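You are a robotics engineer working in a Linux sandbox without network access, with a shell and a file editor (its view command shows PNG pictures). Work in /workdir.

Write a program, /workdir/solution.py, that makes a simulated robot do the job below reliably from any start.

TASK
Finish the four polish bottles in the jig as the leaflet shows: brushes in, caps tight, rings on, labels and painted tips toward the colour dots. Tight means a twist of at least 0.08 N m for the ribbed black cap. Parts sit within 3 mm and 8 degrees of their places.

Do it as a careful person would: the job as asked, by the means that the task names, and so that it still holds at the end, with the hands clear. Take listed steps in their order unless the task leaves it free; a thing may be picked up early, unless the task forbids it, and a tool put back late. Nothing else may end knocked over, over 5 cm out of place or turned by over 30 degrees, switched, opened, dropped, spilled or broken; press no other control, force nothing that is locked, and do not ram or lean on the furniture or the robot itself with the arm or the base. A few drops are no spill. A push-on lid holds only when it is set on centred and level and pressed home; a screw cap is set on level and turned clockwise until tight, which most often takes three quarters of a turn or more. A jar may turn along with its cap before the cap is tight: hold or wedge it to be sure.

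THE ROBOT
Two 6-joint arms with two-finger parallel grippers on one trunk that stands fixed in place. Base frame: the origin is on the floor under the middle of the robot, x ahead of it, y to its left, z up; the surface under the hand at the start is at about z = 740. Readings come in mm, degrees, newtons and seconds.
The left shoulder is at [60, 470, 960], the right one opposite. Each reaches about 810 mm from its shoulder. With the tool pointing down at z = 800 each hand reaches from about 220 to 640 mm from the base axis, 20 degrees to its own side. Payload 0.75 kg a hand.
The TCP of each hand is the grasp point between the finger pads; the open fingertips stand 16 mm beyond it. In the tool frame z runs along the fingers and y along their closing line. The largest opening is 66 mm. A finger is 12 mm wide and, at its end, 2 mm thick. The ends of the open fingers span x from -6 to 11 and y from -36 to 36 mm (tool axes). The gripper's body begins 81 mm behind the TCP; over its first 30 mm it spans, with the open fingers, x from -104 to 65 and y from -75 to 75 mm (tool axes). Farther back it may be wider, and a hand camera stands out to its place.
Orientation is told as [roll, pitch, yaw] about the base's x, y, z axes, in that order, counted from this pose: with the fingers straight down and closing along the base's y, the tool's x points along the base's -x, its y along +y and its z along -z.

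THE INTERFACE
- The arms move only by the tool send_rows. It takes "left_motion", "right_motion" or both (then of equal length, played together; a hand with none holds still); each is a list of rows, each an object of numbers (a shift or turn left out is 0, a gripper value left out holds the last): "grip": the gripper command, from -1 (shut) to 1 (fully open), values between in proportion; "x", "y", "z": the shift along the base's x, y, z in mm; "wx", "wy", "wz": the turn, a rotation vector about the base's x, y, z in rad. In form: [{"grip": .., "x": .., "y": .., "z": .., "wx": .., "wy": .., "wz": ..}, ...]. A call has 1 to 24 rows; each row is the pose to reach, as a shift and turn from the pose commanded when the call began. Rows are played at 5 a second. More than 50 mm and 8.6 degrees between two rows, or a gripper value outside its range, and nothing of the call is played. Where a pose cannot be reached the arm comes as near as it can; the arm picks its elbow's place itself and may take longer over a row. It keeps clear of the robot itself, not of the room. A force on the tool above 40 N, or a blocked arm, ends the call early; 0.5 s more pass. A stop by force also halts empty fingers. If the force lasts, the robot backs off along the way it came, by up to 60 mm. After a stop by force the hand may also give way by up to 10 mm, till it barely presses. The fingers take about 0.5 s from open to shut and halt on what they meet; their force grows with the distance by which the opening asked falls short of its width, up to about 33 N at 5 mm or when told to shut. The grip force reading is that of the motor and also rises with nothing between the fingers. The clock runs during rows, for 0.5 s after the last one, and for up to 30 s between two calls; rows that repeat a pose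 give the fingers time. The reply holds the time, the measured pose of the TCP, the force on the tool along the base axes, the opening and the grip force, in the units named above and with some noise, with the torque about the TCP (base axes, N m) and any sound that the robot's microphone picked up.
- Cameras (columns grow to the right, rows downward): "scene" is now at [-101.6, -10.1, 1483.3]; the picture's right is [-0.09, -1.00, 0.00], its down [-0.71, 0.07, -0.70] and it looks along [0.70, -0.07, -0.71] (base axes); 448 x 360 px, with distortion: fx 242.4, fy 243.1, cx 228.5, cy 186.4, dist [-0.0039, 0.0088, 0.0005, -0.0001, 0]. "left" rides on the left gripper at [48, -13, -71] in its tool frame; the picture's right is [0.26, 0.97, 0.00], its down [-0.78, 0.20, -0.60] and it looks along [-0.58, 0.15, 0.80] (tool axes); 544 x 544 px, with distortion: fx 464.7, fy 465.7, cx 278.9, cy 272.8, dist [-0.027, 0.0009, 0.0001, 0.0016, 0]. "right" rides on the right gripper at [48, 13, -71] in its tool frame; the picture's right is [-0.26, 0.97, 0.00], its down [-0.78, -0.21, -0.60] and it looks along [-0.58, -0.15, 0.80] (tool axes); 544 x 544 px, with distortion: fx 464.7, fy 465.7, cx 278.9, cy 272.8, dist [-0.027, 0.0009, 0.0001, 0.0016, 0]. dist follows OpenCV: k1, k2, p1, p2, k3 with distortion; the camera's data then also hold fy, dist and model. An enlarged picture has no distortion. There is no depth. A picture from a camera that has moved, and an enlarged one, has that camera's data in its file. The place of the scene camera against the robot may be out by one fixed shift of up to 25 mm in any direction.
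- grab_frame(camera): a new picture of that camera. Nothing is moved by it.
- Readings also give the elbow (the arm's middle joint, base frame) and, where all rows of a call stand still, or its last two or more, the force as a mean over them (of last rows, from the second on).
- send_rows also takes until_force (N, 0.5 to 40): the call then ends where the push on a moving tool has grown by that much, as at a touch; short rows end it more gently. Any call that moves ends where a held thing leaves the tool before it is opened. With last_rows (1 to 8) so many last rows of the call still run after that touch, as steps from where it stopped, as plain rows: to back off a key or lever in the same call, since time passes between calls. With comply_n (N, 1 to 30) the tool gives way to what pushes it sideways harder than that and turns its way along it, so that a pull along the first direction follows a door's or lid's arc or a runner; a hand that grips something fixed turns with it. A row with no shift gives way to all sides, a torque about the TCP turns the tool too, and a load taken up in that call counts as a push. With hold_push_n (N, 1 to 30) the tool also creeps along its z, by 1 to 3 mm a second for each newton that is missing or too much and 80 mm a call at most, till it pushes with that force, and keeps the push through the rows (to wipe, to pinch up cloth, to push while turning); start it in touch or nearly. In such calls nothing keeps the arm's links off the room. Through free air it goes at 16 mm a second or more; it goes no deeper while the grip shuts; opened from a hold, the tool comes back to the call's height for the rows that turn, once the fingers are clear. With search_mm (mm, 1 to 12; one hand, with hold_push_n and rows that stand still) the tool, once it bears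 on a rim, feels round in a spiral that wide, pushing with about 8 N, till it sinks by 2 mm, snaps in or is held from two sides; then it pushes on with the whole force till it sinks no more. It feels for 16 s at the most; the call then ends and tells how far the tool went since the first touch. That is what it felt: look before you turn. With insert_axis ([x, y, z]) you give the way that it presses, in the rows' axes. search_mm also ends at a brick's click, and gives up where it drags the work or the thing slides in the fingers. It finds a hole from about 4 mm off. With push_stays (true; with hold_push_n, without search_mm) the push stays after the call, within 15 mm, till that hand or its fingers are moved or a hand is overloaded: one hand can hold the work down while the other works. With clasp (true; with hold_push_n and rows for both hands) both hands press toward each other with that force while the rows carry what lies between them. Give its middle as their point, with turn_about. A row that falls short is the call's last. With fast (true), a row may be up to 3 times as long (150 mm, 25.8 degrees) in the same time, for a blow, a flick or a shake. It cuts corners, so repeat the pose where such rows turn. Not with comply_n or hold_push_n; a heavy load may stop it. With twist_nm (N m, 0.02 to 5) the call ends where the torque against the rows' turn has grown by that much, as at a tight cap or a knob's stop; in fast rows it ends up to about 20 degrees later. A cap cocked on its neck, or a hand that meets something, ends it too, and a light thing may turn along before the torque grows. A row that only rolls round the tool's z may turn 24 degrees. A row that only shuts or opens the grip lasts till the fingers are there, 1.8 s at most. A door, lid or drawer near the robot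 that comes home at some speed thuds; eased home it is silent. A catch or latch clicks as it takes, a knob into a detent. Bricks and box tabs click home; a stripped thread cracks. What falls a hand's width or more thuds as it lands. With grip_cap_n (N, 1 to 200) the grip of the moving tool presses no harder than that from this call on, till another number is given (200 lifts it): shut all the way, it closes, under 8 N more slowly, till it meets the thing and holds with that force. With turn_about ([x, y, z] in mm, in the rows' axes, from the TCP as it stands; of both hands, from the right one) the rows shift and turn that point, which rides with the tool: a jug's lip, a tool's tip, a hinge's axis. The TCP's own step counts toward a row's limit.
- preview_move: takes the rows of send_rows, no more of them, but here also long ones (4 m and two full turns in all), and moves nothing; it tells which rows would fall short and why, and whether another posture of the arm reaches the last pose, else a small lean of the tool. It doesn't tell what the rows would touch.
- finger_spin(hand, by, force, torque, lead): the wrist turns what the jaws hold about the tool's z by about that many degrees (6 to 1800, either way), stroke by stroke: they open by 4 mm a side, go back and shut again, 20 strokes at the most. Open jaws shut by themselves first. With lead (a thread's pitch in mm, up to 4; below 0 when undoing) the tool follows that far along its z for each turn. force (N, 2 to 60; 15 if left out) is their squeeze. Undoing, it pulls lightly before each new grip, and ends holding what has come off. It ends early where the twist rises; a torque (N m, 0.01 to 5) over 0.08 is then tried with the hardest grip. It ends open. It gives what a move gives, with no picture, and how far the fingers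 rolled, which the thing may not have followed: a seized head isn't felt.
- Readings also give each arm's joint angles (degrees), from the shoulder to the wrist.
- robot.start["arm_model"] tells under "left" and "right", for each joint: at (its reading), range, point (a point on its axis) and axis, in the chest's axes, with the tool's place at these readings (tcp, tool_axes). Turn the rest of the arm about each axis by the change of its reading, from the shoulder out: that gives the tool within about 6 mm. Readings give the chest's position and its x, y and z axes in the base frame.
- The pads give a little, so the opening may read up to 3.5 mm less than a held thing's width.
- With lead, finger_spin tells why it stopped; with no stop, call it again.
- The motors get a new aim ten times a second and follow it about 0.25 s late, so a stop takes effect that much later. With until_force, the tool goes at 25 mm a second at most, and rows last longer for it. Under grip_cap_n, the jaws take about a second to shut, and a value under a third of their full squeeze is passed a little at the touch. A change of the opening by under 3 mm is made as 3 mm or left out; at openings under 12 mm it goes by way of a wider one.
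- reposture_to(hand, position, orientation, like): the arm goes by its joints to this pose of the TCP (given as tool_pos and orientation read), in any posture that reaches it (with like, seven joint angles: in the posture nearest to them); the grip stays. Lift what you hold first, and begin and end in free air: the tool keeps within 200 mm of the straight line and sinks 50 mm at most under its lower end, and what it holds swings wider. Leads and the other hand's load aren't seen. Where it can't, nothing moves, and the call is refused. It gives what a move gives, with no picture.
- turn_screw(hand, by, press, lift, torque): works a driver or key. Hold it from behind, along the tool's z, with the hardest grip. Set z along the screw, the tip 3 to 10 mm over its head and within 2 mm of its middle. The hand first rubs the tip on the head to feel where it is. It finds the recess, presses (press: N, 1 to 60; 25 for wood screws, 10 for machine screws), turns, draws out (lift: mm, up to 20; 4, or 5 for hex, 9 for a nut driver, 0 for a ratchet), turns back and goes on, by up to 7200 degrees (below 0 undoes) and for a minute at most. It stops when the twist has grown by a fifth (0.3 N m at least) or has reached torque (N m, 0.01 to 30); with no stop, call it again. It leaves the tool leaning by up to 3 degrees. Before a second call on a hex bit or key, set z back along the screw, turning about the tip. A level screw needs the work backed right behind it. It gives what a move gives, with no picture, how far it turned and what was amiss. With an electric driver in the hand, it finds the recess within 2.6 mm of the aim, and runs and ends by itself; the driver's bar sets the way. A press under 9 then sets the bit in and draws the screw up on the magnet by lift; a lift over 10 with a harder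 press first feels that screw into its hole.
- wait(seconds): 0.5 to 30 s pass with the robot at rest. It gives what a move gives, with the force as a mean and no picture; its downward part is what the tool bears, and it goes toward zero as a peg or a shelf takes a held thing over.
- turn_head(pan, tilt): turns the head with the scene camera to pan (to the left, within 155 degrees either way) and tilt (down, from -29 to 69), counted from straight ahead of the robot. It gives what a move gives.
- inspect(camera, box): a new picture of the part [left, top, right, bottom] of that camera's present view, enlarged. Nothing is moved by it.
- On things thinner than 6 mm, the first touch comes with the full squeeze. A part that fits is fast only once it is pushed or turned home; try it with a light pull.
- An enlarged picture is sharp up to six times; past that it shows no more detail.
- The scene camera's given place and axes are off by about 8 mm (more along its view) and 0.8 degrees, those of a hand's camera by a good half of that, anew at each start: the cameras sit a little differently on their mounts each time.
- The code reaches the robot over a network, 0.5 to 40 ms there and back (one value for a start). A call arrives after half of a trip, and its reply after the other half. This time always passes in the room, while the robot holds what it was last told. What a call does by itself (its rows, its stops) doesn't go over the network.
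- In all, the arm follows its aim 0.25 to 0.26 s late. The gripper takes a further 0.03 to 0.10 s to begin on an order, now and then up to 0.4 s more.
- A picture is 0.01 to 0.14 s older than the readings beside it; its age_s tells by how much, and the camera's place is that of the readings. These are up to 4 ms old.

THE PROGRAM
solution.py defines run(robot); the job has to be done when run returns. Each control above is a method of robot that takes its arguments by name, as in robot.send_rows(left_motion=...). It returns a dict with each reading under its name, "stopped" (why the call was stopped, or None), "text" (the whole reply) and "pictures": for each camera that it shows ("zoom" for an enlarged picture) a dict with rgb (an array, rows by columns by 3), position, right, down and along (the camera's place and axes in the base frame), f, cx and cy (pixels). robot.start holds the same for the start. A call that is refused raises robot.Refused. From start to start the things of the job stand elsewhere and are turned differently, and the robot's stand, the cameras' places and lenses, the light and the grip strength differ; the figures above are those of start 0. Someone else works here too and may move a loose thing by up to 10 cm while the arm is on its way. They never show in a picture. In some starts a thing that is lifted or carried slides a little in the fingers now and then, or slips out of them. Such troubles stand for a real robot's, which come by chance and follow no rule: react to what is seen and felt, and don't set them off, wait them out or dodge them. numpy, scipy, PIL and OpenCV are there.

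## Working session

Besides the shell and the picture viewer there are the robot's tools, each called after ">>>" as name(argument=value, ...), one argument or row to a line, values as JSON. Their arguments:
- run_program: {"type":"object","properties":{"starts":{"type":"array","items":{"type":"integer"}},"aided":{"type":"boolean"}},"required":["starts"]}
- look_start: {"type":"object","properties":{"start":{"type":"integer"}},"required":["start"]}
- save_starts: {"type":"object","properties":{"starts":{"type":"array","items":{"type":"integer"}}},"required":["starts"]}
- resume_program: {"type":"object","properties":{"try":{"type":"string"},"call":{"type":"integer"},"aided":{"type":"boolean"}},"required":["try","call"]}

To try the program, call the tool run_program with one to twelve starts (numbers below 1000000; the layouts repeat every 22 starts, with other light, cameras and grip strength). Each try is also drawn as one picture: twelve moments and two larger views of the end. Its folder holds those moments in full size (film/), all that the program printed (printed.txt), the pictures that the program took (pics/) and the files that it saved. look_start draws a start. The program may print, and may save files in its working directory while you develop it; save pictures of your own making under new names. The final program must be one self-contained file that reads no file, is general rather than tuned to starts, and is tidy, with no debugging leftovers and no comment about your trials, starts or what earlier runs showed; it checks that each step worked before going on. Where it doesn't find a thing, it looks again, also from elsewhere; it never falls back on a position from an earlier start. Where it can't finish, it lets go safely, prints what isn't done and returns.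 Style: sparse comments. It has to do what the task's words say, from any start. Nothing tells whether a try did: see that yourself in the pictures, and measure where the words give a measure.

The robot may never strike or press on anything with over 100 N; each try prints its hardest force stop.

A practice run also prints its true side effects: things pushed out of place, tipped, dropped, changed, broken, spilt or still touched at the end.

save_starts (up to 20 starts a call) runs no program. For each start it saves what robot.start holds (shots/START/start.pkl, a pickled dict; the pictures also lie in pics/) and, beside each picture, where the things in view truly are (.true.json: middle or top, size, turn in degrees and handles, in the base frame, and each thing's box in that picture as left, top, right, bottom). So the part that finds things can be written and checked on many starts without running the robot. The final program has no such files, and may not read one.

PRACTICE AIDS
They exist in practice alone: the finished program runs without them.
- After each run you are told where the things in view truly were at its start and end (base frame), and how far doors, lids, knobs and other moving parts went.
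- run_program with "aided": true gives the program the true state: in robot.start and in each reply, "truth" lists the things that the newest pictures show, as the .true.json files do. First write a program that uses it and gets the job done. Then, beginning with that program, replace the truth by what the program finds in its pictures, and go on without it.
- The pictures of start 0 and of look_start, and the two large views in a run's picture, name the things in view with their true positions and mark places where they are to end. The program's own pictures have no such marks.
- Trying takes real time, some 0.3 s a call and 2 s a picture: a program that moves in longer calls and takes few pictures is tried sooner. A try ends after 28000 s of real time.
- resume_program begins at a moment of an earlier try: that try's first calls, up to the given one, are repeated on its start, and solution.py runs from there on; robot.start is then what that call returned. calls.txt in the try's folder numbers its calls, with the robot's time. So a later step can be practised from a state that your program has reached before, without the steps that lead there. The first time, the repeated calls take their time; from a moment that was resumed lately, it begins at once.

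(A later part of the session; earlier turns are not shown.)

```bash
cd /workdir; grep -v "== " runs/078_start2526/log.txt | cut -c1-230 | grep -n "sight_fingers\|brush\|sight_load\|lower\|TROUBLE\|errors\|load tilt" | tail -50; ls runs/078_start2526; cmp runs/078_start2526/calls.txt runs/077_start2526/calls.txt; cat dev/common.py; sed -n 400,640p solution.py
```

```text
2:[8 14s v3] sight_fingers left True [-0.44 -2.34 -0.3   0.08 -0.27  0.  ]
3:[21 47s v7] sight_fingers right True [-2.66  0.65 -1.91  0.36 -0.05  0.15]
17:[145 263s v46] sight_load 0.94 n39 [ 0.3  0.  -2.1 -0.  -0.1 -0.6] 
18:[150 268s v46] lower short 0.2 miss [ 0.3  1.8 -0.2  0.3 -0.1  0.1] F [-6.6, -5.0, 19.1]
22:[173 326s v51] sight_load 0.79 n113 [-1.1  0.2  0.7  0.3  0.2 -0.1] 
23:[179 335s v51] lower short 12.1 miss [ -0.3   0.5 -12.1   0.3  -0.3  -0.3] F [-1.4, 3.7, 9.8]
24:[182 338s v52] sight_load 0.78 n113 [-0. -0.  0. -0. -0. -0.] 
25:[195 355s v52] lower short -1.2 miss [-0.6 -0.3  1.2  0.1  0.  -0.1] F [-3.6, 9.7, 12.6]
30:[224 416s v57] sight_load 0.81 n112 [ 0.1  0.3 -0.6 -0.5  0.3  0.2] 
32:[237 433s v57] lower short 2.2 miss [-0.6  0.4 -2.2  0.  -0.1  0.1] F [-2.6, 4.4, 11.3]
37:[261 488s v62] sight_load 0.66 n120 [ 0.4  0.3 -0.6 -0.6  0.3 -0.2] 
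38:[266 493s v62] lower short 0.6 miss [-1.3  2.  -0.6  0.2  0.5  0.1] F [-1.0, 1.2, 8.2]
41:[280 517s v64] sight_load 0.75 n110 [-0.1  0.3 -0.4 -0.3  0.1  0.2] 
42:[292 532s v64] lower short -0.6 miss [-1.1  0.2  0.6  0.   0.1 -0.2] F [-6.1, 9.4, 10.1]
47:[315 577s v70] sight_load 0.63 n113 [ 0.6  0.3 -0.4  0.4  0.4 -0.2] 
48:[325 590s v70] lower short 0.1 miss [-1.4  0.3 -0.1  0.   0.1 -0. ] F [-6.7, 7.2, 14.2]
50:[337 617s v73] locate whi-brush (533.4,-160.1,777.6) yaw -0 tilt 0.1 views 2 oriented True [([527.0, -160.0, 778.0], -90.0, 0)]
51:[337 617s v73] plan whi-brush right final True cost 0.2 w 9.0 open 25 tilt 0/0 to (308.8,-109.5,784.4) yaw 23 tilt 0.0
52:[346 633s v74] grasp whi-brush (533.4,-159.3,777.1) yaw -0 tilt 0.3 opening 9.7 held [ 0.86  0.   -0.92]
53:[349 638s v75] sight_load 0.72 n37 [-1.4 -0.3  5.  -0.7  0.2  0. ] SLID 
54:[362 656s v75] lower short -4.3 miss [-0.3 -0.8  4.3 -0.1  0.  -0.3] F [0.9, 1.4, 4.6]
55:[368 664s v76] confirm OK whi-brush 0 [([301.0, -110.0, 785.0], -80.0, 0)] jig [([346.0, -10.0, 752.0], 68.0, 0)]
56:[372 672s v78] locate whi-brush (598.9,-158.3,777.9) yaw 0 tilt 0.1 views 2 oriented True [([592.0, -158.0, 778.0], -92.0, 0)]
57:[372 672s v78] plan whi-brush right final True cost 1.8 w 9.0 open 25 tilt 18/18 to (335.4,-42.3,784.4) yaw 23 tilt 0.0
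58:[381 688s v79] grasp whi-brush (598.3,-157.5,778.1) yaw 1 tilt 0.1 opening 7.6 held [-0.05 -0.   -0.77]
59:[384 694s v80] sight_load 0.72 n51 [ 0.3  0.1 -1.  -0.8 -0.1  0.2] 
60:[396 709s v80] lower short 2.0 miss [ 0.  -1.9 -2.  -0.6  0.2  0.2] F [-2.7, -4.8, 10.7]
61:[402 716s v81] confirm OK whi-brush 1 [([329.0, -42.0, 785.0], -39.0, 0)] jig [([346.0, -10.0, 752.0], 68.0, 0)]
62:[406 725s v83] locate whi-brush (662.4,-155.3,777.9) yaw -0 tilt 0.2 views 2 oriented True [([656.0, -156.0, 778.0], -93.0, 0)]
63:[406 725s v83] plan whi-brush right final True cost 4.5 w 9.0 open 25 tilt 27/27 to (362.3,24.7,784.4) yaw 23 tilt 0.0
64:[414 739s v84] grasp whi-brush (662.2,-155.8,778.0) yaw -1 tilt 0.2 opening 7.6 held [ 1.87 -0.    0.69]
65:[417 745s v85] sight_load 0.84 n69 [ 0.7 -0.2  0.3  0.7 -0.4 -0.2] 
66:[432 764s v85] lower short 1.3 miss [ 0.1 -0.7 -1.3 -0.3 -0.  -0.1] F [-3.2, -6.7, 9.8]
67:[438 775s v86] confirm OK whi-brush 2 [([356.0, 25.0, 785.0], -69.0, 0)] jig [([346.0, -10.0, 752.0], 68.0, 0)]
68:[444 791s v88] locate whi-brush (727.4,-156.0,777.3) yaw -0 tilt 0.1 views 2 oriented True [([722.0, -157.0, 778.0], -91.0, 0)]
69:[444 791s v88] plan whi-brush right final True cost 10.2 w 9.0 open 25 tilt 54/54 to (389.8,91.3,784.4) yaw 53 tilt 0.0
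70:[454 816s v89] grasp whi-brush (728.1,-157.0,777.4) yaw 0 tilt 0.2 opening 7.6 held [-0.53 -0.    0.49]
71:[457 822s v90] sight_load NONE 
72:[457 822s v90]   errors right [ 0.21  0.29 -0.43 -0.56 -1.41 -2.56  0.38 -0.42  0.53 -2.8   0.48 -2.1   0.25  0.06  0.12]
73:[463 836s v92] sight_load NONE 
74:[463 836s v92]   errors right [ 0.21  0.29 -0.43 -0.56 -1.41 -2.56  0.38 -0.42  0.53 -2.8   0.48 -2.1   0.25  0.06  0.12]
75:[476 852s v92] lower short 0.6 miss [-1.5 -2.7 -0.6 -0.8  0.1  0.4] F [-6.5, -9.0, 11.6]
76:[482 865s v93] confirm OK whi-brush 3 [([384.0, 92.0, 785.0], -39.0, 0)] jig [([346.0, -10.0, 752.0], 68.0, 0)]
calls.txt
film
film.png
load_349.pkl
load_384.pkl
load_417.pkl
load_457.pkl
load_463.pkl
log.pkl
log.txt
pics
printed.txt
solution.py
state_126.pkl
state_153.pkl
state_198.pkl
state_203.pkl
state_240.pkl
state_244.pkl
state_269.pkl
state_295.pkl
state_299.pkl
state_328.pkl
state_332.pkl
state_365.pkl
state_368.pkl
state_399.pkl
state_402.pkl
state_42.pkl
state_435.pkl
state_438.pkl
state_479.pkl
state_482.pkl
state_483.pkl
runs/078_start2526/calls.txt runs/077_start2526/calls.txt differ: byte 111, line 7
import sys,glob,pickle,json,os,time
sys.path.insert(0,'/workdir/dev')
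def source(upto=89):
    return ''.join(open(f).read() for f in sorted(glob.glob('/workdir/src/[0-9]*.py')) if int(os.path.basename(f)[:2])<=upto)
for _f in sorted(glob.glob('/workdir/src/[0-9]*.py')):
    if int(os.path.basename(_f)[:2])<=89: exec(compile(open(_f).read().replace('self.poses = [moved(self.T, slip) for slip in slips]','self.poses = [moved(self.T, slip) for slip in slips]; self.points, self.source, self.good = points, source, good'),_f,'exec'))
np.set_printoptions(precision=2,suppress=True,linewidth=200)
def canvas(v,sc=1): return cv2.resize(np.uint8(np.clip(v.image,0,255)),None,fx=sc,fy=sc,interpolation=cv2.INTER_CUBIC)
def dots_on(im,uv,col=(255,0,0),sc=1,r=1.0):
    for p in uv:
        if np.all(np.abs(p)<5000): cv2.circle(im,(int(((p[0]+.5)*sc-.5)*16),int(((p[1]+.5)*sc-.5)*16)),int(16*r),col,-1,cv2.LINE_AA,4)
    return im
def fit_on(im,v,f,sc=1,k=0):
    if f.count:
        m=f.source==k;uv=v.project(f.points[m]);g=f.good[m];dots_on(im,uv[g>.6],(0,255,0),sc);dots_on(im,uv[(g<=.6)&(g>.3)],(255,255,0),sc);dots_on(im,uv[g<=.3],(255,0,0),sc)
    return im
def text_on(im,t,y=14): cv2.putText(im,t,(3,y),0,.45,(0,0,0),3);cv2.putText(im,t,(3,y),0,.45,(255,255,0),1);return im
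def show(ims,nc=2,out='/workdir/m1.png',sc=1):
    h=max(i.shape[0] for i in ims);w=max(i.shape[1] for i in ims)
    W=np.zeros((h*((len(ims)+nc-1)//nc),w*nc,3),np.uint8)
    for k,i in enumerate(ims): W[(k//nc)*h:(k//nc)*h+i.shape[0],(k%nc)*w:(k%nc)*w+i.shape[1]]=i
    if sc!=1: W=cv2.resize(W,None,fx=sc,fy=sc,interpolation=cv2.INTER_AREA)
    cv2.imwrite(out,W[...,::-1])
def load(run):
    d=glob.glob(f'/workdir/runs/{run}')[0];L=pickle.load(open(d+'/log.pkl','rb'))
    fs=sorted(glob.glob(d+'/pics/*_zoom.png'),key=lambda f:int(os.path.basename(f).split('_')[0]))
    for v,f in zip(L['views'],fs[len(fs)-len(L['views'])==1:]): v['file']=f
    for v in L['views']: v['wb']=v['balance'] if 'balance' in v else _wb(d,v['cam'])
    return L
import functools
@functools.cache
def _wb(d,cam): return white_balance(cv2.imread(f'{d}/pics/000_{cam}.png')[...,::-1])
def view_of(v):
    w=View(cv2.imread(v['file'])[...,::-1]*v['wb'],v['f'],v['c'],v['T'],[Body(fingers(v['opening']),v['tool'])] if v['cam']!='scene' else [],4 if v['cam']=='scene' else 1.5);w.meta=v;return w

def state(run,n):
    class U(pickle.Unpickler):
        def persistent_load(s,k): return None if k in('robot','none') else globals()[k]
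    return U(open(glob.glob(f'/workdir/runs/{run}')[0]+f'/state_{n}.pkl','rb')).load()
def replay(L,i,sc=1):
    """The picture with the edge points of all the fits that were made first on it."""
    v=L['views'][i];w=view_of(v);im=canvas(w,sc);t=[]
    for name,uv,g,score in v.get('fits',[]):
        dots_on(im,uv[g>.6],(0,255,0),sc);dots_on(im,uv[(g<=.6)&(g>.3)],(255,255,0),sc);dots_on(im,uv[g<=.3],(255,0,0),sc);t.append(f'{name[:4]} {score:.2f}')
    return text_on(im,f"{i} {v['tag']} "+' '.join(t))
def relocate(B,L,part,ids):
    """Runs locate on logged pictures."""
    it=iter(ids)
    def watch(*a,**k):
        try: return view_of(L['views'][next(it)])
        except StopIteration: return view_of(L['views'][ids[-1]])
    B.watch=watch
    d=detect
    def det(*a,**k):
        f=d(*a,**k); print('   detect',f and round(f.score,2),f and np.round(f.scores,2)); return f
    globals()['detect']=det
    try: B.locate(part)
    except Trouble as t: print(t)
    finally: globals()['detect']=d
    print(part.colour,part.kind,part.at,'tilt %.0f'%angle(part.T[:3,2],Z),part.oriented)
def refix(B):
    B.fixtures=[STAND]; B.find_board=lambda s,side:B.boards[side<0]; B.head.look=lambda *a:None
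    g=globals(); r=g['racked_brushes']; keep=list(B.parts); g['racked_brushes']=lambda *a:[]
    B.find_boards(); g['racked_brushes']=r; B.parts=keep
def told(B,m,part): return f'{m.arm.name} final {m.final} cost {m.cost:.1f} w {m.width} open {m.opening:.0f} tilt {angle((part.T@m.reach)[:3,2],-Z):.0f}/{angle((m.target@m.grasp)[:3,2],-Z):.0f} q {m.arm.joints(part.T@m.reach)} {m.arm.joints(m.target@m.grasp)}'
        return self.f * p[..., :2] / np.maximum(p[..., 2:], 1.0) + self.centre

    def rays(self, uv):
        uv = np.asarray(uv, float)
        return unit(np.concatenate([(uv - self.centre) / self.f, np.ones_like(uv[..., :1])], -1)) @ self.T[:3, :3].T

    def on_level(self, uv, z):
        rays = self.rays(uv)
        return self.eye + rays * ((z - self.eye[2]) / np.minimum(rays[..., 2], -1e-3))[..., None]

    def scale(self, point):
        """Pixels for a millimetre at that place."""
        return self.f / np.maximum((point - self.eye) @ self.T[:3, 2], 1.0)

    def shows(self, uv, border=3):
        return np.all((uv >= border) & (uv < self.size - border), -1)

    def tone(self, name):
        """For each pixel, how well it matches a tone, from 0 to 1."""
        if not self.tones:
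            self.smooth = cv2.GaussianBlur(self.image, (0, 0), 0.8)
            self.tones["hsv"] = cv2.split(cv2.cvtColor(self.smooth, cv2.COLOR_RGB2HSV))
        if name not in self.tones:
            self.tones[name] = np.float32(tone_match(name, *self.tones["hsv"]))
        return self.tones[name]

    def blobs(self, name, least, known=(), thick=1):
        """Middles and areas of the patches of a tone, leaving out thin lines and the known clouds of points."""
        mask = np.uint8(self.tone(name) > 0.5)
        for points in known:
            stamp(mask, self.project(points.mean(0) + (points - points.mean(0)) * 1.15), 0)
        if thick > 1:
            mask = cv2.morphologyEx(mask, cv2.MORPH_CLOSE, np.ones((thick // 2, thick // 2)))
            mask = cv2.morphologyEx(mask, cv2.MORPH_OPEN, cv2.getStructuringElement(cv2.MORPH_ELLIPSE, (thick, thick)))
        _, _, stats, centres = cv2.connectedComponentsWithStats(mask)
        keep = np.flatnonzero(stats[1:, 4] >= least) + 1
        return centres[keep], stats[keep, 4]


def stamp(canvas, uv, value):
    cv2.fillConvexPoly(canvas, np.int32(np.round(cv2.convexHull(np.float32(uv)) * 8)), value, shift=3)


def tone_match(name, hue, sat, value):
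    def band(middle, width):
        return ramp(np.abs(wrap(hue - middle)), width + 4, width - 4)

    if name == "black":
        return ramp(value + sat * value, 125, 85)
    if name == "white":
        return ramp(sat, 0.35, 0.2) * ramp(value, 60, 100)
    lit = ramp(sat * value, 8, 20)
    if name == "pink":
        return band(335, 22) * ramp(sat, 0.22, 0.34) * lit
    if name == "teal":
        return band(178, 30) * ramp(sat, 0.22, 0.38) * lit
    if name == "purple":
        return band(275, 28) * ramp(sat, 0.25, 0.4) * lit
    if name == "orange":
        return band(12, 14) * ramp(sat, 0.58, 0.7) * lit
    return band(33, 10) * ramp(sat, 0.28, 0.4) * lit


def sample(image, uv):
    uv = np.float32(uv)
    return cv2.remap(image, uv[..., 0], uv[..., 1], cv2.INTER_LINEAR, borderMode=cv2.BORDER_REPLICATE)


def hidden(eye, points, bodies, tones=None, skip=None, grow=1.5):
    """Which points lie behind one of the bodies, or before one of their own tone."""
    reach = norm(points - eye)
    rays = (points - eye) / reach[:, None]
    out = np.zeros(len(points), bool)
    for body in bodies:
        origin, local = apply(inv(body.T), eye), rays @ body.T[:3, :3]
        for solid in body.shape.solids:
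            to = solid.centre - origin
            near = np.flatnonzero(to @ to - (local @ to) ** 2 < (solid.radius + grow) ** 2)
            if skip is not None:
                near = near[skip[near] != id(solid)]
            if len(near):
                entry = solid.entry(origin, local[near], grow)
                out[near] |= entry < reach[near] - 2 * grow - 0.5
                if tones is not None and solid.tone:
                    out[near] |= np.isfinite(entry) & (tones[near] == solid.tone)
    return out


def outline(view, shape, T, others=()):
    """Points on the visible edges of a shape, their outward normals in the picture, their tones."""
    pieces = []
    for solid in shape.solids:
        if solid.traced:
            points = apply(T, solid.points)
            uv = view.project(points)
            loop = cv2.convexHull(np.float32(uv), returnPoints=False)[:, 0]
            loop = np.r_[loop, loop[0]]
            run = np.r_[0, np.cumsum(norm(np.diff(uv[loop], axis=0)) + 1e-6)]
            count = int(np.clip(run[-1] / view.scale(points.mean(0)) / shape.step, 12, 160))
            at = np.interp((np.arange(count) + 0.5) / count * run[-1], run, np.arange(len(run)))
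            a, b = points[loop[at.astype(int)]], points[loop[at.astype(int) + 1]]
            pieces.append((a + (b - a) * (at % 1)[:, None], unit(b - a), solid.tone, id(solid)))
    for mark in shape.marks:
        rays = unit(apply(inv(T), view.eye) - mark.points)
        rise = rays @ mark.facing
        keep = rise > 0.15
        if mark.window:
            radius, level = mark.window
            keep = norm((mark.points * rays[:, 2:] + rays * (level - mark.points[:, 2:]))[:, :2]) < radius * abs(rise)
        along = -mark.along * np.sign(rise)[:, None] @ T[:3, :3].T
        pieces.append((apply(T, mark.points[keep]), along[keep], mark.tone, id(shape.solids[0]) if mark.window else 0))
    counts = [len(piece[0]) for piece in pieces]
    points, along = (np.vstack([piece[i] for piece in pieces]) for i in (0, 1))
    tones = np.repeat(np.array([piece[2] for piece in pieces], object), counts)
    owners = np.repeat([piece[3] for piece in pieces], counts)
    uv = view.project(points)
    normals = unit(view.project(points + 0.1 * along) - uv)[:, ::-1] * (1, -1)
    keep = view.shows(uv) & ~hidden(view.eye, points, others, tones)
    traced = owners != 0
    if len(shape.solids) > 1:
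        keep &= ~hidden(view.eye, points, [Body(shape, T)], np.where(traced, tones, None), owners, 0.1)
    return points[keep], normals[keep], tones[keep]


def find_edges(view, uv, normals, tones, radius):
    """Offset along each normal to the likeliest edge, and how clear that edge is."""
    view.tone("black")
    pitch = max(0.5, radius / 12, min(radius, 5) / 4)
    steps = np.arange(-radius - 5 * pitch, radius + 5.1 * pitch, pitch)
    line = uv[:, None] + normals[:, None] * steps[:, None]
    aside = normals[:, None, ::-1] * (1.5, -1.5)
    profile = sum(sample(view.smooth, line + k * aside) for k in (-1, 0, 1)) / 3
    slope = norm(profile[:, 2:] - profile[:, :-2]) / np.sqrt(2 * pitch)
    before, here, after = slope[:, 3:-5], slope[:, 4:-4], slope[:, 5:-3]
    clear = ramp(here, 1.2, 6) * ((here >= before) & (here > after))
    for tone in set(tones) - {None}:
        rows = tones == tone
        match = profile[rows].max(2) if tone == "black" else sample(view.tone(tone), line[rows])
        inside = (match[:, :-10] + match[:, 2:-8]) / 2
        outside = (match[:, 8:-2] + match[:, 10:]) / 2
        if tone == "black":
            clear[rows] *= ramp(inside / (outside + 5), 0.95, 0.7) * ramp(inside, 135, 95)
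        else:
            least = 0.8 * inside if tone == "white" else 0.5 * (1 - outside)
            clear[rows] *= np.maximum(ramp(inside - outside, 0, 0.5), least)
    offsets = steps[5:-5]
    best = (clear * np.minimum(here, 40) ** 0.3 * np.exp(-(offsets / radius) ** 2)).argmax(1)
    a, b, c, clear = (m[np.arange(len(uv)), best] for m in (before, here, after, clear))
    return offsets[best] + pitch * np.clip((a - c) / np.minimum(2 * (a - 2 * b + c), -1e-6), -1, 1), clear


def pixel_motion(view, points, normals, about):
    """How far points move along their normals in the picture for each part of a step."""
    p = (points - view.eye) @ view.T[:3, :3]
    g = np.c_[normals, -np.sum(normals * p[:, :2], 1) / p[:, 2]] * (view.f / p[:, 2:]) @ view.T[:3, :3].T
    return np.hstack([g, np.radians(np.cross(points - about, g))])


class Fit:
    """A shape drawn onto the edges in pictures, starting from a guess with its covariance.

    The pose is the one that the first picture shows; each other camera may be off a little.
    """

    def __init__(self, views, shape, guess, cov, others=(), reach=4.0, start=None):
        self.shape, self.T, self.cov = shape, guess if start is None else start, cov
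        self.score, self.count = 0.0, 0
        prior = np.linalg.inv(block_diag(cov, *[spread(*[view.slop] * 3, 0.3, 0.3, 0.3) for view in views[1:]]))
        slips = np.zeros((len(views), 6))
        for stage in np.geomspace(reach, 0.6, int(2.5 + 2 * np.log(reach / 0.6))):
            traces = [self.trace(view, moved(self.T, slip), stage, others) for view, slip in zip(views, slips)]
            counts = [len(trace[0]) for trace in traces]
            if counts[0] < 10:
                return
            points, motion, offset, clear = (np.concatenate(column) for column in zip(*traces))
            source = np.repeat(np.arange(len(views)), counts)
            J = np.hstack([motion] + [motion * (source == i)[:, None] for i in range(1, len(views))])
            drift = np.r_[gap(self.T, guess, self.T[:3, 3]), slips[1:].ravel()]
            step = np.zeros(len(prior))
            for width in (0.4, 0.25, 0.15, 0.15):
                weight = 11 * clear / (1 + ((offset - J @ step) / width) ** 2)
                info = (J.T * weight) @ J
                step = np.linalg.solve(info + prior, (J.T * weight) @ offset - prior @ drift)
            self.T = moved(self.T, step[:6])
            slips[1:] += step[6:].reshape(-1, 6)
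        good = clear / (1 + ((offset - J @ step) / 0.5) ** 4)
        self.scores = [good[source == i].sum() / max(count, 1) for i, count in enumerate(counts)]
        self.score, self.count = good.sum() / (len(points) + 2), counts[0]
        self.info, self.cov = info[:6, :6], np.linalg.inv(info + prior)[:6, :6]
        self.poses = [moved(self.T, slip) for slip in slips]
        self.points, self.source, self.good = points, source, good

    @property
    def evidence(self):
        return (self.score - 0.4) * self.count

    def trace(self, view, T, reach, others):
        """Edge points, how they move and how far off they are, in units of the search radius."""
        points, normals, tones = outline(view, self.shape, T, view.screens + list(others))
        if not len(points):
            return points, np.zeros((0, 6)), np.zeros(0), np.zeros(0)
        radius = max(2.0, reach * view.scale(T[:3, 3]))
        offset, clear = find_edges(view, view.project(points), normals, tones, radius)
        return points, pixel_motion(view, points, normals, T[:3, 3]) / radius, offset / radius, clear


def spot_jig(view, guess=None, cov=None, filled=()):
    """The pose of the jig that puts its dots, or the bottles in filled pockets, on blobs of their colours; or None."""
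    spots = []
    for slot, colour in enumerate(COLOURS):
        uv, area = view.blobs(colour, 15)
        anchor, least, most = (POCKETS[slot] + Z * 12, 250, 2000) if slot in filled else (DOTS[slot], 60, 300)
        places = view.on_level(uv, JIG_TOP + anchor[2])
        slant = np.abs(view.rays(uv)[:, 2]) / (view.rays(uv) @ view.T[:3, 2])
        size = area / view.scale(places) ** 2 / slant
        near = True if guess is None else norm(places - apply(guess, anchor)) < 60
        keep = (size > least) & (size < most) & near
        spots.append([None] + [(slot, pixel, place @ (1, 1j, 0), anchor @ (1, 1j, 0))
                               for pixel, place in zip(uv[keep], places[keep])][:6])
    best = (1, None)
    for choice in itertools.product(*spots):
        if choice.count(None) < (2 if guess is None else 3):
            have, uv, places, anchors = map(np.array, zip(*filter(None, choice)))
            spin, origin = np.linalg.lstsq(np.c_[anchors, np.ones(len(have))], places, rcond=None)[0]
            miss = np.abs(places - origin - spin * anchors).max()
            worth = len(have) - miss / (8 if filled else 4) - 6 * abs(abs(spin) - 1)
            if worth > best[0]:
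                best = (worth, flat(origin.real, origin.imag, JIG_TOP, np.angle(spin, deg=True)), have, uv)
    if best[1] is None:
        return None
    _, T, have, uv = best
    if guess is None:
        return T
    T, prior = guess, np.linalg.inv(cov)
    for _ in range(5):
        points = apply(T, DOTS[have])
        J = np.vstack([pixel_motion(view, points, np.tile(n, (len(have), 1)), T[:3, 3]) for n in np.eye(2)])
        miss = (uv - view.project(points)).T.ravel()
        T = moved(T, np.linalg.solve(J.T @ J + prior, J.T @ miss - prior @ gap(T, guess, T[:3, 3])))
    return T
```

```bash
cd /workdir && python3 build.py && cmp solution.py dev/final_candidate7.py && echo same && wc -l solution.py src/* && cat build.py
```

```text
2631 lines
same
  2631 solution.py
   175 src/00_base.py
   187 src/10_shapes.py
   240 src/20_vision.py
   274 src/25_find.py
   319 src/30_arm.py
    92 src/40_space.py
   257 src/45_grasps.py
    89 src/47_push.py
   356 src/50_bench.py
   642 src/60_job.py
  5262 total
import sys,glob,os
src=''.join(open(f).read() for f in sorted(glob.glob('/workdir/src/[0-9]*.py')))
if sys.argv[1:]: src=src.replace('        self.poses = [moved(self.T, slip) for slip in slips]\n','        self.poses = [moved(self.T, slip) for slip in slips]\n        self.points, self.source, self.good = points, source, good\n')
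for extra in sys.argv[1:]: src+='\n\n'+open('/workdir/dev/'+extra+'.py').read()
open('/workdir/solution.py','w').write(src)
compile(src,'solution.py','exec');print(len(src.splitlines()),'lines')
```

```bash
cd /workdir && grep -n "def sight_load" -A75 src/*.py | head -200; grep -n "def detect_fallen" -A75 src/*.py | head -150
```

```text
src/60_job.py:210:    def sight_load(self, arm, view, tool=None):
src/60_job.py-211-        """Measures how the part sits in the fingers, in which it may have slid or swung."""
src/60_job.py-212-        def fit_from(step, reach):
src/60_job.py-213-            fit = Fit([view], part.shape, tool @ moved(arm.held, step, PAD), cov, (), reach)
src/60_job.py-214-            fit.worth = fit.score * (fit.count >= 28) - 0.05 * any(step) - abs(step[4]) / 500
src/60_job.py-215-            return fit
src/60_job.py-216-
src/60_job.py-217-        part, tool = arm.load, arm.tool() if tool is None else tool
src/60_job.py-218-        axes = block_diag(tool[:3, :3], tool[:3, :3])
src/60_job.py-219-        cov = axes @ spread(3, 0.5, 3, 1.5, 6, 1.5) @ axes.T
src/60_job.py-220-        steps = [np.r_[0, 0, 0, Y * swing] for swing in range(-77, 78, 7)]
src/60_job.py-221-        steps += [np.r_[x, 0, z, 0, 0, 0] for x, z, _ in circle(7, 0, 6)]
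src/60_job.py-222-        fit = max([fit_from(np.zeros(6), 2)] + [fit_from(step, 4.5) for step in steps], key=lambda fit: fit.worth)
src/60_job.py-223-        if fit.worth < (0.6 if part.kind == "brush" else 0.45):
src/60_job.py-224-            return None
src/60_job.py-225-        arm.held = inv(tool) @ fit.T
src/60_job.py-226-        return fit
src/60_job.py-227-
src/60_job.py-228-    def show_load(self, arm):
src/60_job.py-229-        """Turns the side of the fingers to the scene camera and measures the load in its picture."""
src/60_job.py-230-        at = np.array([380, 150 * arm.side, 930])
src/60_job.py-231-        tools, sight = poses_from(at, POSTURES), unit(self.head.place(None)[:3, 3] - at) @ POSTURES
src/60_job.py-232-        costs = strain(arm, tools) - 6 * np.abs(sight[:, 1]) + 10 * ramp(sight[:, 2], -0.35, -0.6)
src/60_job.py-233-        self.go(arm, arm.joints(tools[costs.argmin()]))
src/60_job.py-234-        view = self.head.look(at, 70)
src/60_job.py-235-        hand = Fit([view], fingers(arm.opening), arm.tool(), spread(4, 4, 4, 0.7, 0.7, 0.7), (), 8)
src/60_job.py-236-        view.screens = [Body(hand.shape, hand.T)]
src/60_job.py-237-        return hand.score > 0.5 and self.sight_load(arm, view, hand.T)
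src/60_job.py-238-
src/60_job.py-239-    # ---- putting it down
src/60_job.py-240-
src/60_job.py-241-    def lower(self, arm, T, point, beyond=2.0, press=6.0):
src/60_job.py-242-        """Goes down till a little beyond a pose or till it bears on something; tells how far it fell short."""
src/60_job.py-243-        for count in range(24):
src/60_job.py-244-            miss, push = arm.miss(T, point), arm.push()
src/60_job.py-245-            if miss[2] > beyond or push > press or (push > 2 and arm.force[2] > 14):
src/60_job.py-246-                break
src/60_job.py-247-            step = min(np.clip(-miss[2] / 2, 2.5, 4 + 2 * count), press + 2 - push) + max(-push, 0) / 2
src/60_job.py-248-            if not arm.nudge(np.r_[miss[:2] * 0.5 * (push < 3), -step, miss[3:] * 0.3], point, int(step / 3) + 1):
src/60_job.py-249-                break
src/60_job.py-250-        return -arm.miss(T, point)[2]
src/60_job.py-251-
src/60_job.py-252-    def let_go(self, arm):
src/60_job.py-253-        part = arm.load
src/60_job.py-254-        part.T, arm.load = arm.tool() @ arm.held, None
src/60_job.py-255-        arm.nudge(np.r_[0, 0, max(arm.push(), 0) + 3, 0, 0, 0])
src/60_job.py-256-        arm.set_opening(arm.opening + 13, 2)
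src/60_job.py-257-        self.lift(arm, 45)
src/60_job.py-258-
src/60_job.py-259-    def easiest(self, arm, targets):
src/60_job.py-260-        """That one of the poses to which the held part is brought most easily."""
src/60_job.py-261-        tools = targets @ inv(arm.held)
src/60_job.py-262-        costs = strain(arm, tools) + np.minimum(strain(arm, tools, HOVER), 20)
src/60_job.py-263-        if np.isinf(costs.min(initial=np.inf)):
src/60_job.py-264-            raise Trouble(f"the {arm.load.kind} cannot be put there with this grasp")
src/60_job.py-265-        costs += 6 * (arm.load.tries > 0) * self.random.random(len(costs))
src/60_job.py-266-        best = np.argsort(costs)[:8]
src/60_job.py-267-        tight = [crowding(tool, arm.opening - 5, self.obstacles(), Z * 40)[0] for tool in tools[best]]
src/60_job.py-268-        return targets[best[np.argmin(costs[best] / 2 + np.minimum(tight, 9))]]
src/60_job.py-269-
src/60_job.py-270-    def set_down(self, arm, target=None):
src/60_job.py-271-        part = arm.load
src/60_job.py-272-        if target is None:
src/60_job.py-273-            spots, R = self.spots(arm, part), (arm.tool() @ arm.held)[:3, :3]
src/60_job.py-274-            targets = stages(part, spots)
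src/60_job.py-275-            if np.isinf(strain(arm, targets @ inv(arm.held)).min()):
src/60_job.py-276-                targets = np.array([resting(part, spot, turn(Z * yaw) @ R) for spot in spots for yaw in around(18)])
src/60_job.py-277-            target = self.easiest(arm, targets)
src/60_job.py-278-        self.go(arm, arm.joints(shifted(target @ inv(arm.held), Z * 25)))
src/60_job.py-279-        self.sight_load(arm, arm.look())
src/60_job.py-280-        tool = target @ inv(arm.held)
src/60_job.py-281-        arm.line(shifted(tool, Z * 7))
src/60_job.py-282-        self.lower(arm, tool, arm.held[:3, 3], 3, 4)
src/60_job.py-283-        self.let_go(arm)
src/60_job.py-284-        R = frame_with_z(target[:3, 2] * (1, 1, 0) + X / 10, Z) if part.kind == "brush" else target[:3, :3]
src/60_job.py-285-        part.T = resting(part, part.at[:2], R)
src/25_find.py:83:def detect_fallen(views, at, span, others, supports, last):
src/25_find.py-84-    """The best fit of a brush that lies near a point with its bristles on a dark speck, or None."""
src/25_find.py-85-    view, fits = views[0], []
src/25_find.py-86-    for speck in view.blobs("black", 6)[0]:
src/25_find.py-87-        for floor in {TABLE} | {body.at[2] for body in supports}:
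src/25_find.py-88-            tip = view.on_level(speck, floor + 2.4)
src/25_find.py-89-            if norm((tip - at)[:2]) < span + 22 and floor_at(tip, supports) == floor:
src/25_find.py-90-                fits += [Fit([view], BRUSH, pose(tip - R @ BRISTLES, R), spread(2, 2, 1, 4, 4, 4), others, 2.5)
src/25_find.py-91-                         for R in BRUSH.attitudes]
src/25_find.py-92-    starts = [fit.T for fit in sorted(fits, key=lambda fit: -fit.score)[:2]]
src/25_find.py-93-    starts += [shifted(T, d) for T in last for d in grid((-4, 0, 4), (-4, 0, 4), [0])]
src/25_find.py-94-    fits = [Fit(views, BRUSH, T, spread(4, 4, 2, 6, 6, 6), others, 2.5) for T in starts]
src/25_find.py-95-    for fit in fits:
src/25_find.py-96-        bristles = apply(fit.T, BRISTLES + np.outer(range(-3, 4), Z))
src/25_find.py-97-        dark = max(sample(seen.tone("black"), seen.project(bristles)[None]).mean() for seen in views)
src/25_find.py-98-        fit.score = (fit.score + 0.08) * ramp(dark, 0.1, 0.5) * ramp(fit.count, 45, 75)
src/25_find.py-99-    return max(fits, key=lambda fit: fit.score, default=None)
src/25_find.py-100-
src/25_find.py-101-
src/25_find.py-102-def levelled(shape, T, within=10):
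src/25_find.py-103-    """The pose made exactly upright or lying if it nearly is, else None."""
src/25_find.py-104-    R = T[:3, :3]
src/25_find.py-105-    axes = {"bottle": (X, -X, Y, -Y, Z), "ring": (Z, -Z), "cap": (Z, -Z, unit(R[2] * (1, 1, 0)))}.get(shape.name, ())
src/25_find.py-106-    for axis in axes:
src/25_find.py-107-        tilt = angle(R @ axis, Z)
src/25_find.py-108-        if tilt < within and norm(axis) > 0:
src/25_find.py-109-            return pose(T[:3, 3], turn(unit(np.cross(R @ axis, Z)) * tilt) @ R)
src/25_find.py-110-    return None
src/25_find.py-111-
src/25_find.py-112-
src/25_find.py-113-def grounded(shape, T, eye, floor):
src/25_find.py-114-    """The pose slid along the line of sight till the thing touches that level."""
src/25_find.py-115-    ray = T[:3, 3] - eye
src/25_find.py-116-    return shifted(T, ray / ray[2] * (floor - apply(T, shape.points)[:, 2].min()))
src/25_find.py-117-
src/25_find.py-118-
src/25_find.py-119-def at_rest(views, shape, T, others, supports, reach):
src/25_find.py-120-    """Fits of a thing that lies level or leans on something, marked down as far as they are unlikely."""
src/25_find.py-121-    def nearest(fit):
src/25_find.py-122-        filled = apply(fit.T, shape.surface)
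src/25_find.py-123-        return min([solid.distance(apply(inv(body.T), filled)).min()
src/25_find.py-124-                    for body in supports for solid in body.shape.solids], default=9.0)
src/25_find.py-125-
src/25_find.py-126-    level, eye = levelled(shape, T), views[0].eye
src/25_find.py-127-    fits = []
src/25_find.py-128-    if level is not None:
src/25_find.py-129-        for floor in {TABLE} | {body.at[2] for body in supports}:
src/25_find.py-130-            guess = grounded(shape, level, eye, floor)
src/25_find.py-131-            if any(floor_at(guess[:3, 3] + d, supports) == floor for d in circle(4, 0, 4)):
src/25_find.py-132-                fits.append(Fit(views, shape, guess, spread(6, 6, 1, 0.4, 0.4, 10), others, reach + 1))
src/25_find.py-133-    if level is None or angle(level[:3, 2], T[:3, 2]) > 3:
src/25_find.py-134-        fit = Fit(views, shape, grounded(shape, T, eye, TABLE), spread(8, 8, 3, 10, 10, 12), others, reach)
src/25_find.py-135-        fit = Fit(views, shape, grounded(shape, fit.T, eye, TABLE), spread(6, 6, 1.5, 8, 8, 8), others, 1.5, fit.T)
src/25_find.py-136-        fit.score -= 0.03 + 0.07 * ramp(nearest(fit), 2, 5)
src/25_find.py-137-        fits.append(fit)
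src/25_find.py-138-    for fit in fits:
src/25_find.py-139-        fit.score -= 0.2 * ramp(-nearest(fit), 2.5, 6) + 0.05 * (shape.name == "ring" and fit.T[2, 2] < 0.5)
src/25_find.py-140-    return fits
src/25_find.py-141-
src/25_find.py-142-
src/25_find.py-143-def proposals(view, shape, at, span, others, count):
src/25_find.py-144-    """Poses near a point in which the shape covers the most of its tone."""
src/25_find.py-145-    half = int(shape.radius * 1.15 + 2)
src/25_find.py-146-    size = 2 * (half + int(span)) + 1
src/25_find.py-147-    patch = View(np.zeros((size, size, 3), np.uint8), norm(at - view.eye), (size // 2, size // 2),
src/25_find.py-148-                 pose(view.eye, frame_with_z(at - view.eye, view.T[:3, 0])))
src/25_find.py-149-    pixels = grid(range(size), range(size))[:, ::-1]
src/25_find.py-150-    rays = patch.rays(pixels)
src/25_find.py-151-    uv = view.project(view.eye + 100 * rays).reshape(size, size, 2)
src/25_find.py-152-    blur = max(0.4 * view.scale(at), 0.3)
src/25_find.py-153-    own, white = (sample(cv2.GaussianBlur(view.tone(name), (0, 0), blur), uv) for name in (shape.tone, "white"))
src/25_find.py-154-    if shape.name == "cap":
src/25_find.py-155-        own = cv2.morphologyEx(own, cv2.MORPH_CLOSE, np.ones((4, 4)))
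src/25_find.py-156-    if shape.name == "bottle":
src/25_find.py-157-        own = np.maximum(own, white * cv2.morphologyEx(own, cv2.MORPH_CLOSE, np.ones((17, 17))) * 0.6)
src/25_find.py-158-    tones = np.full(len(rays), shape.tone, object)
```

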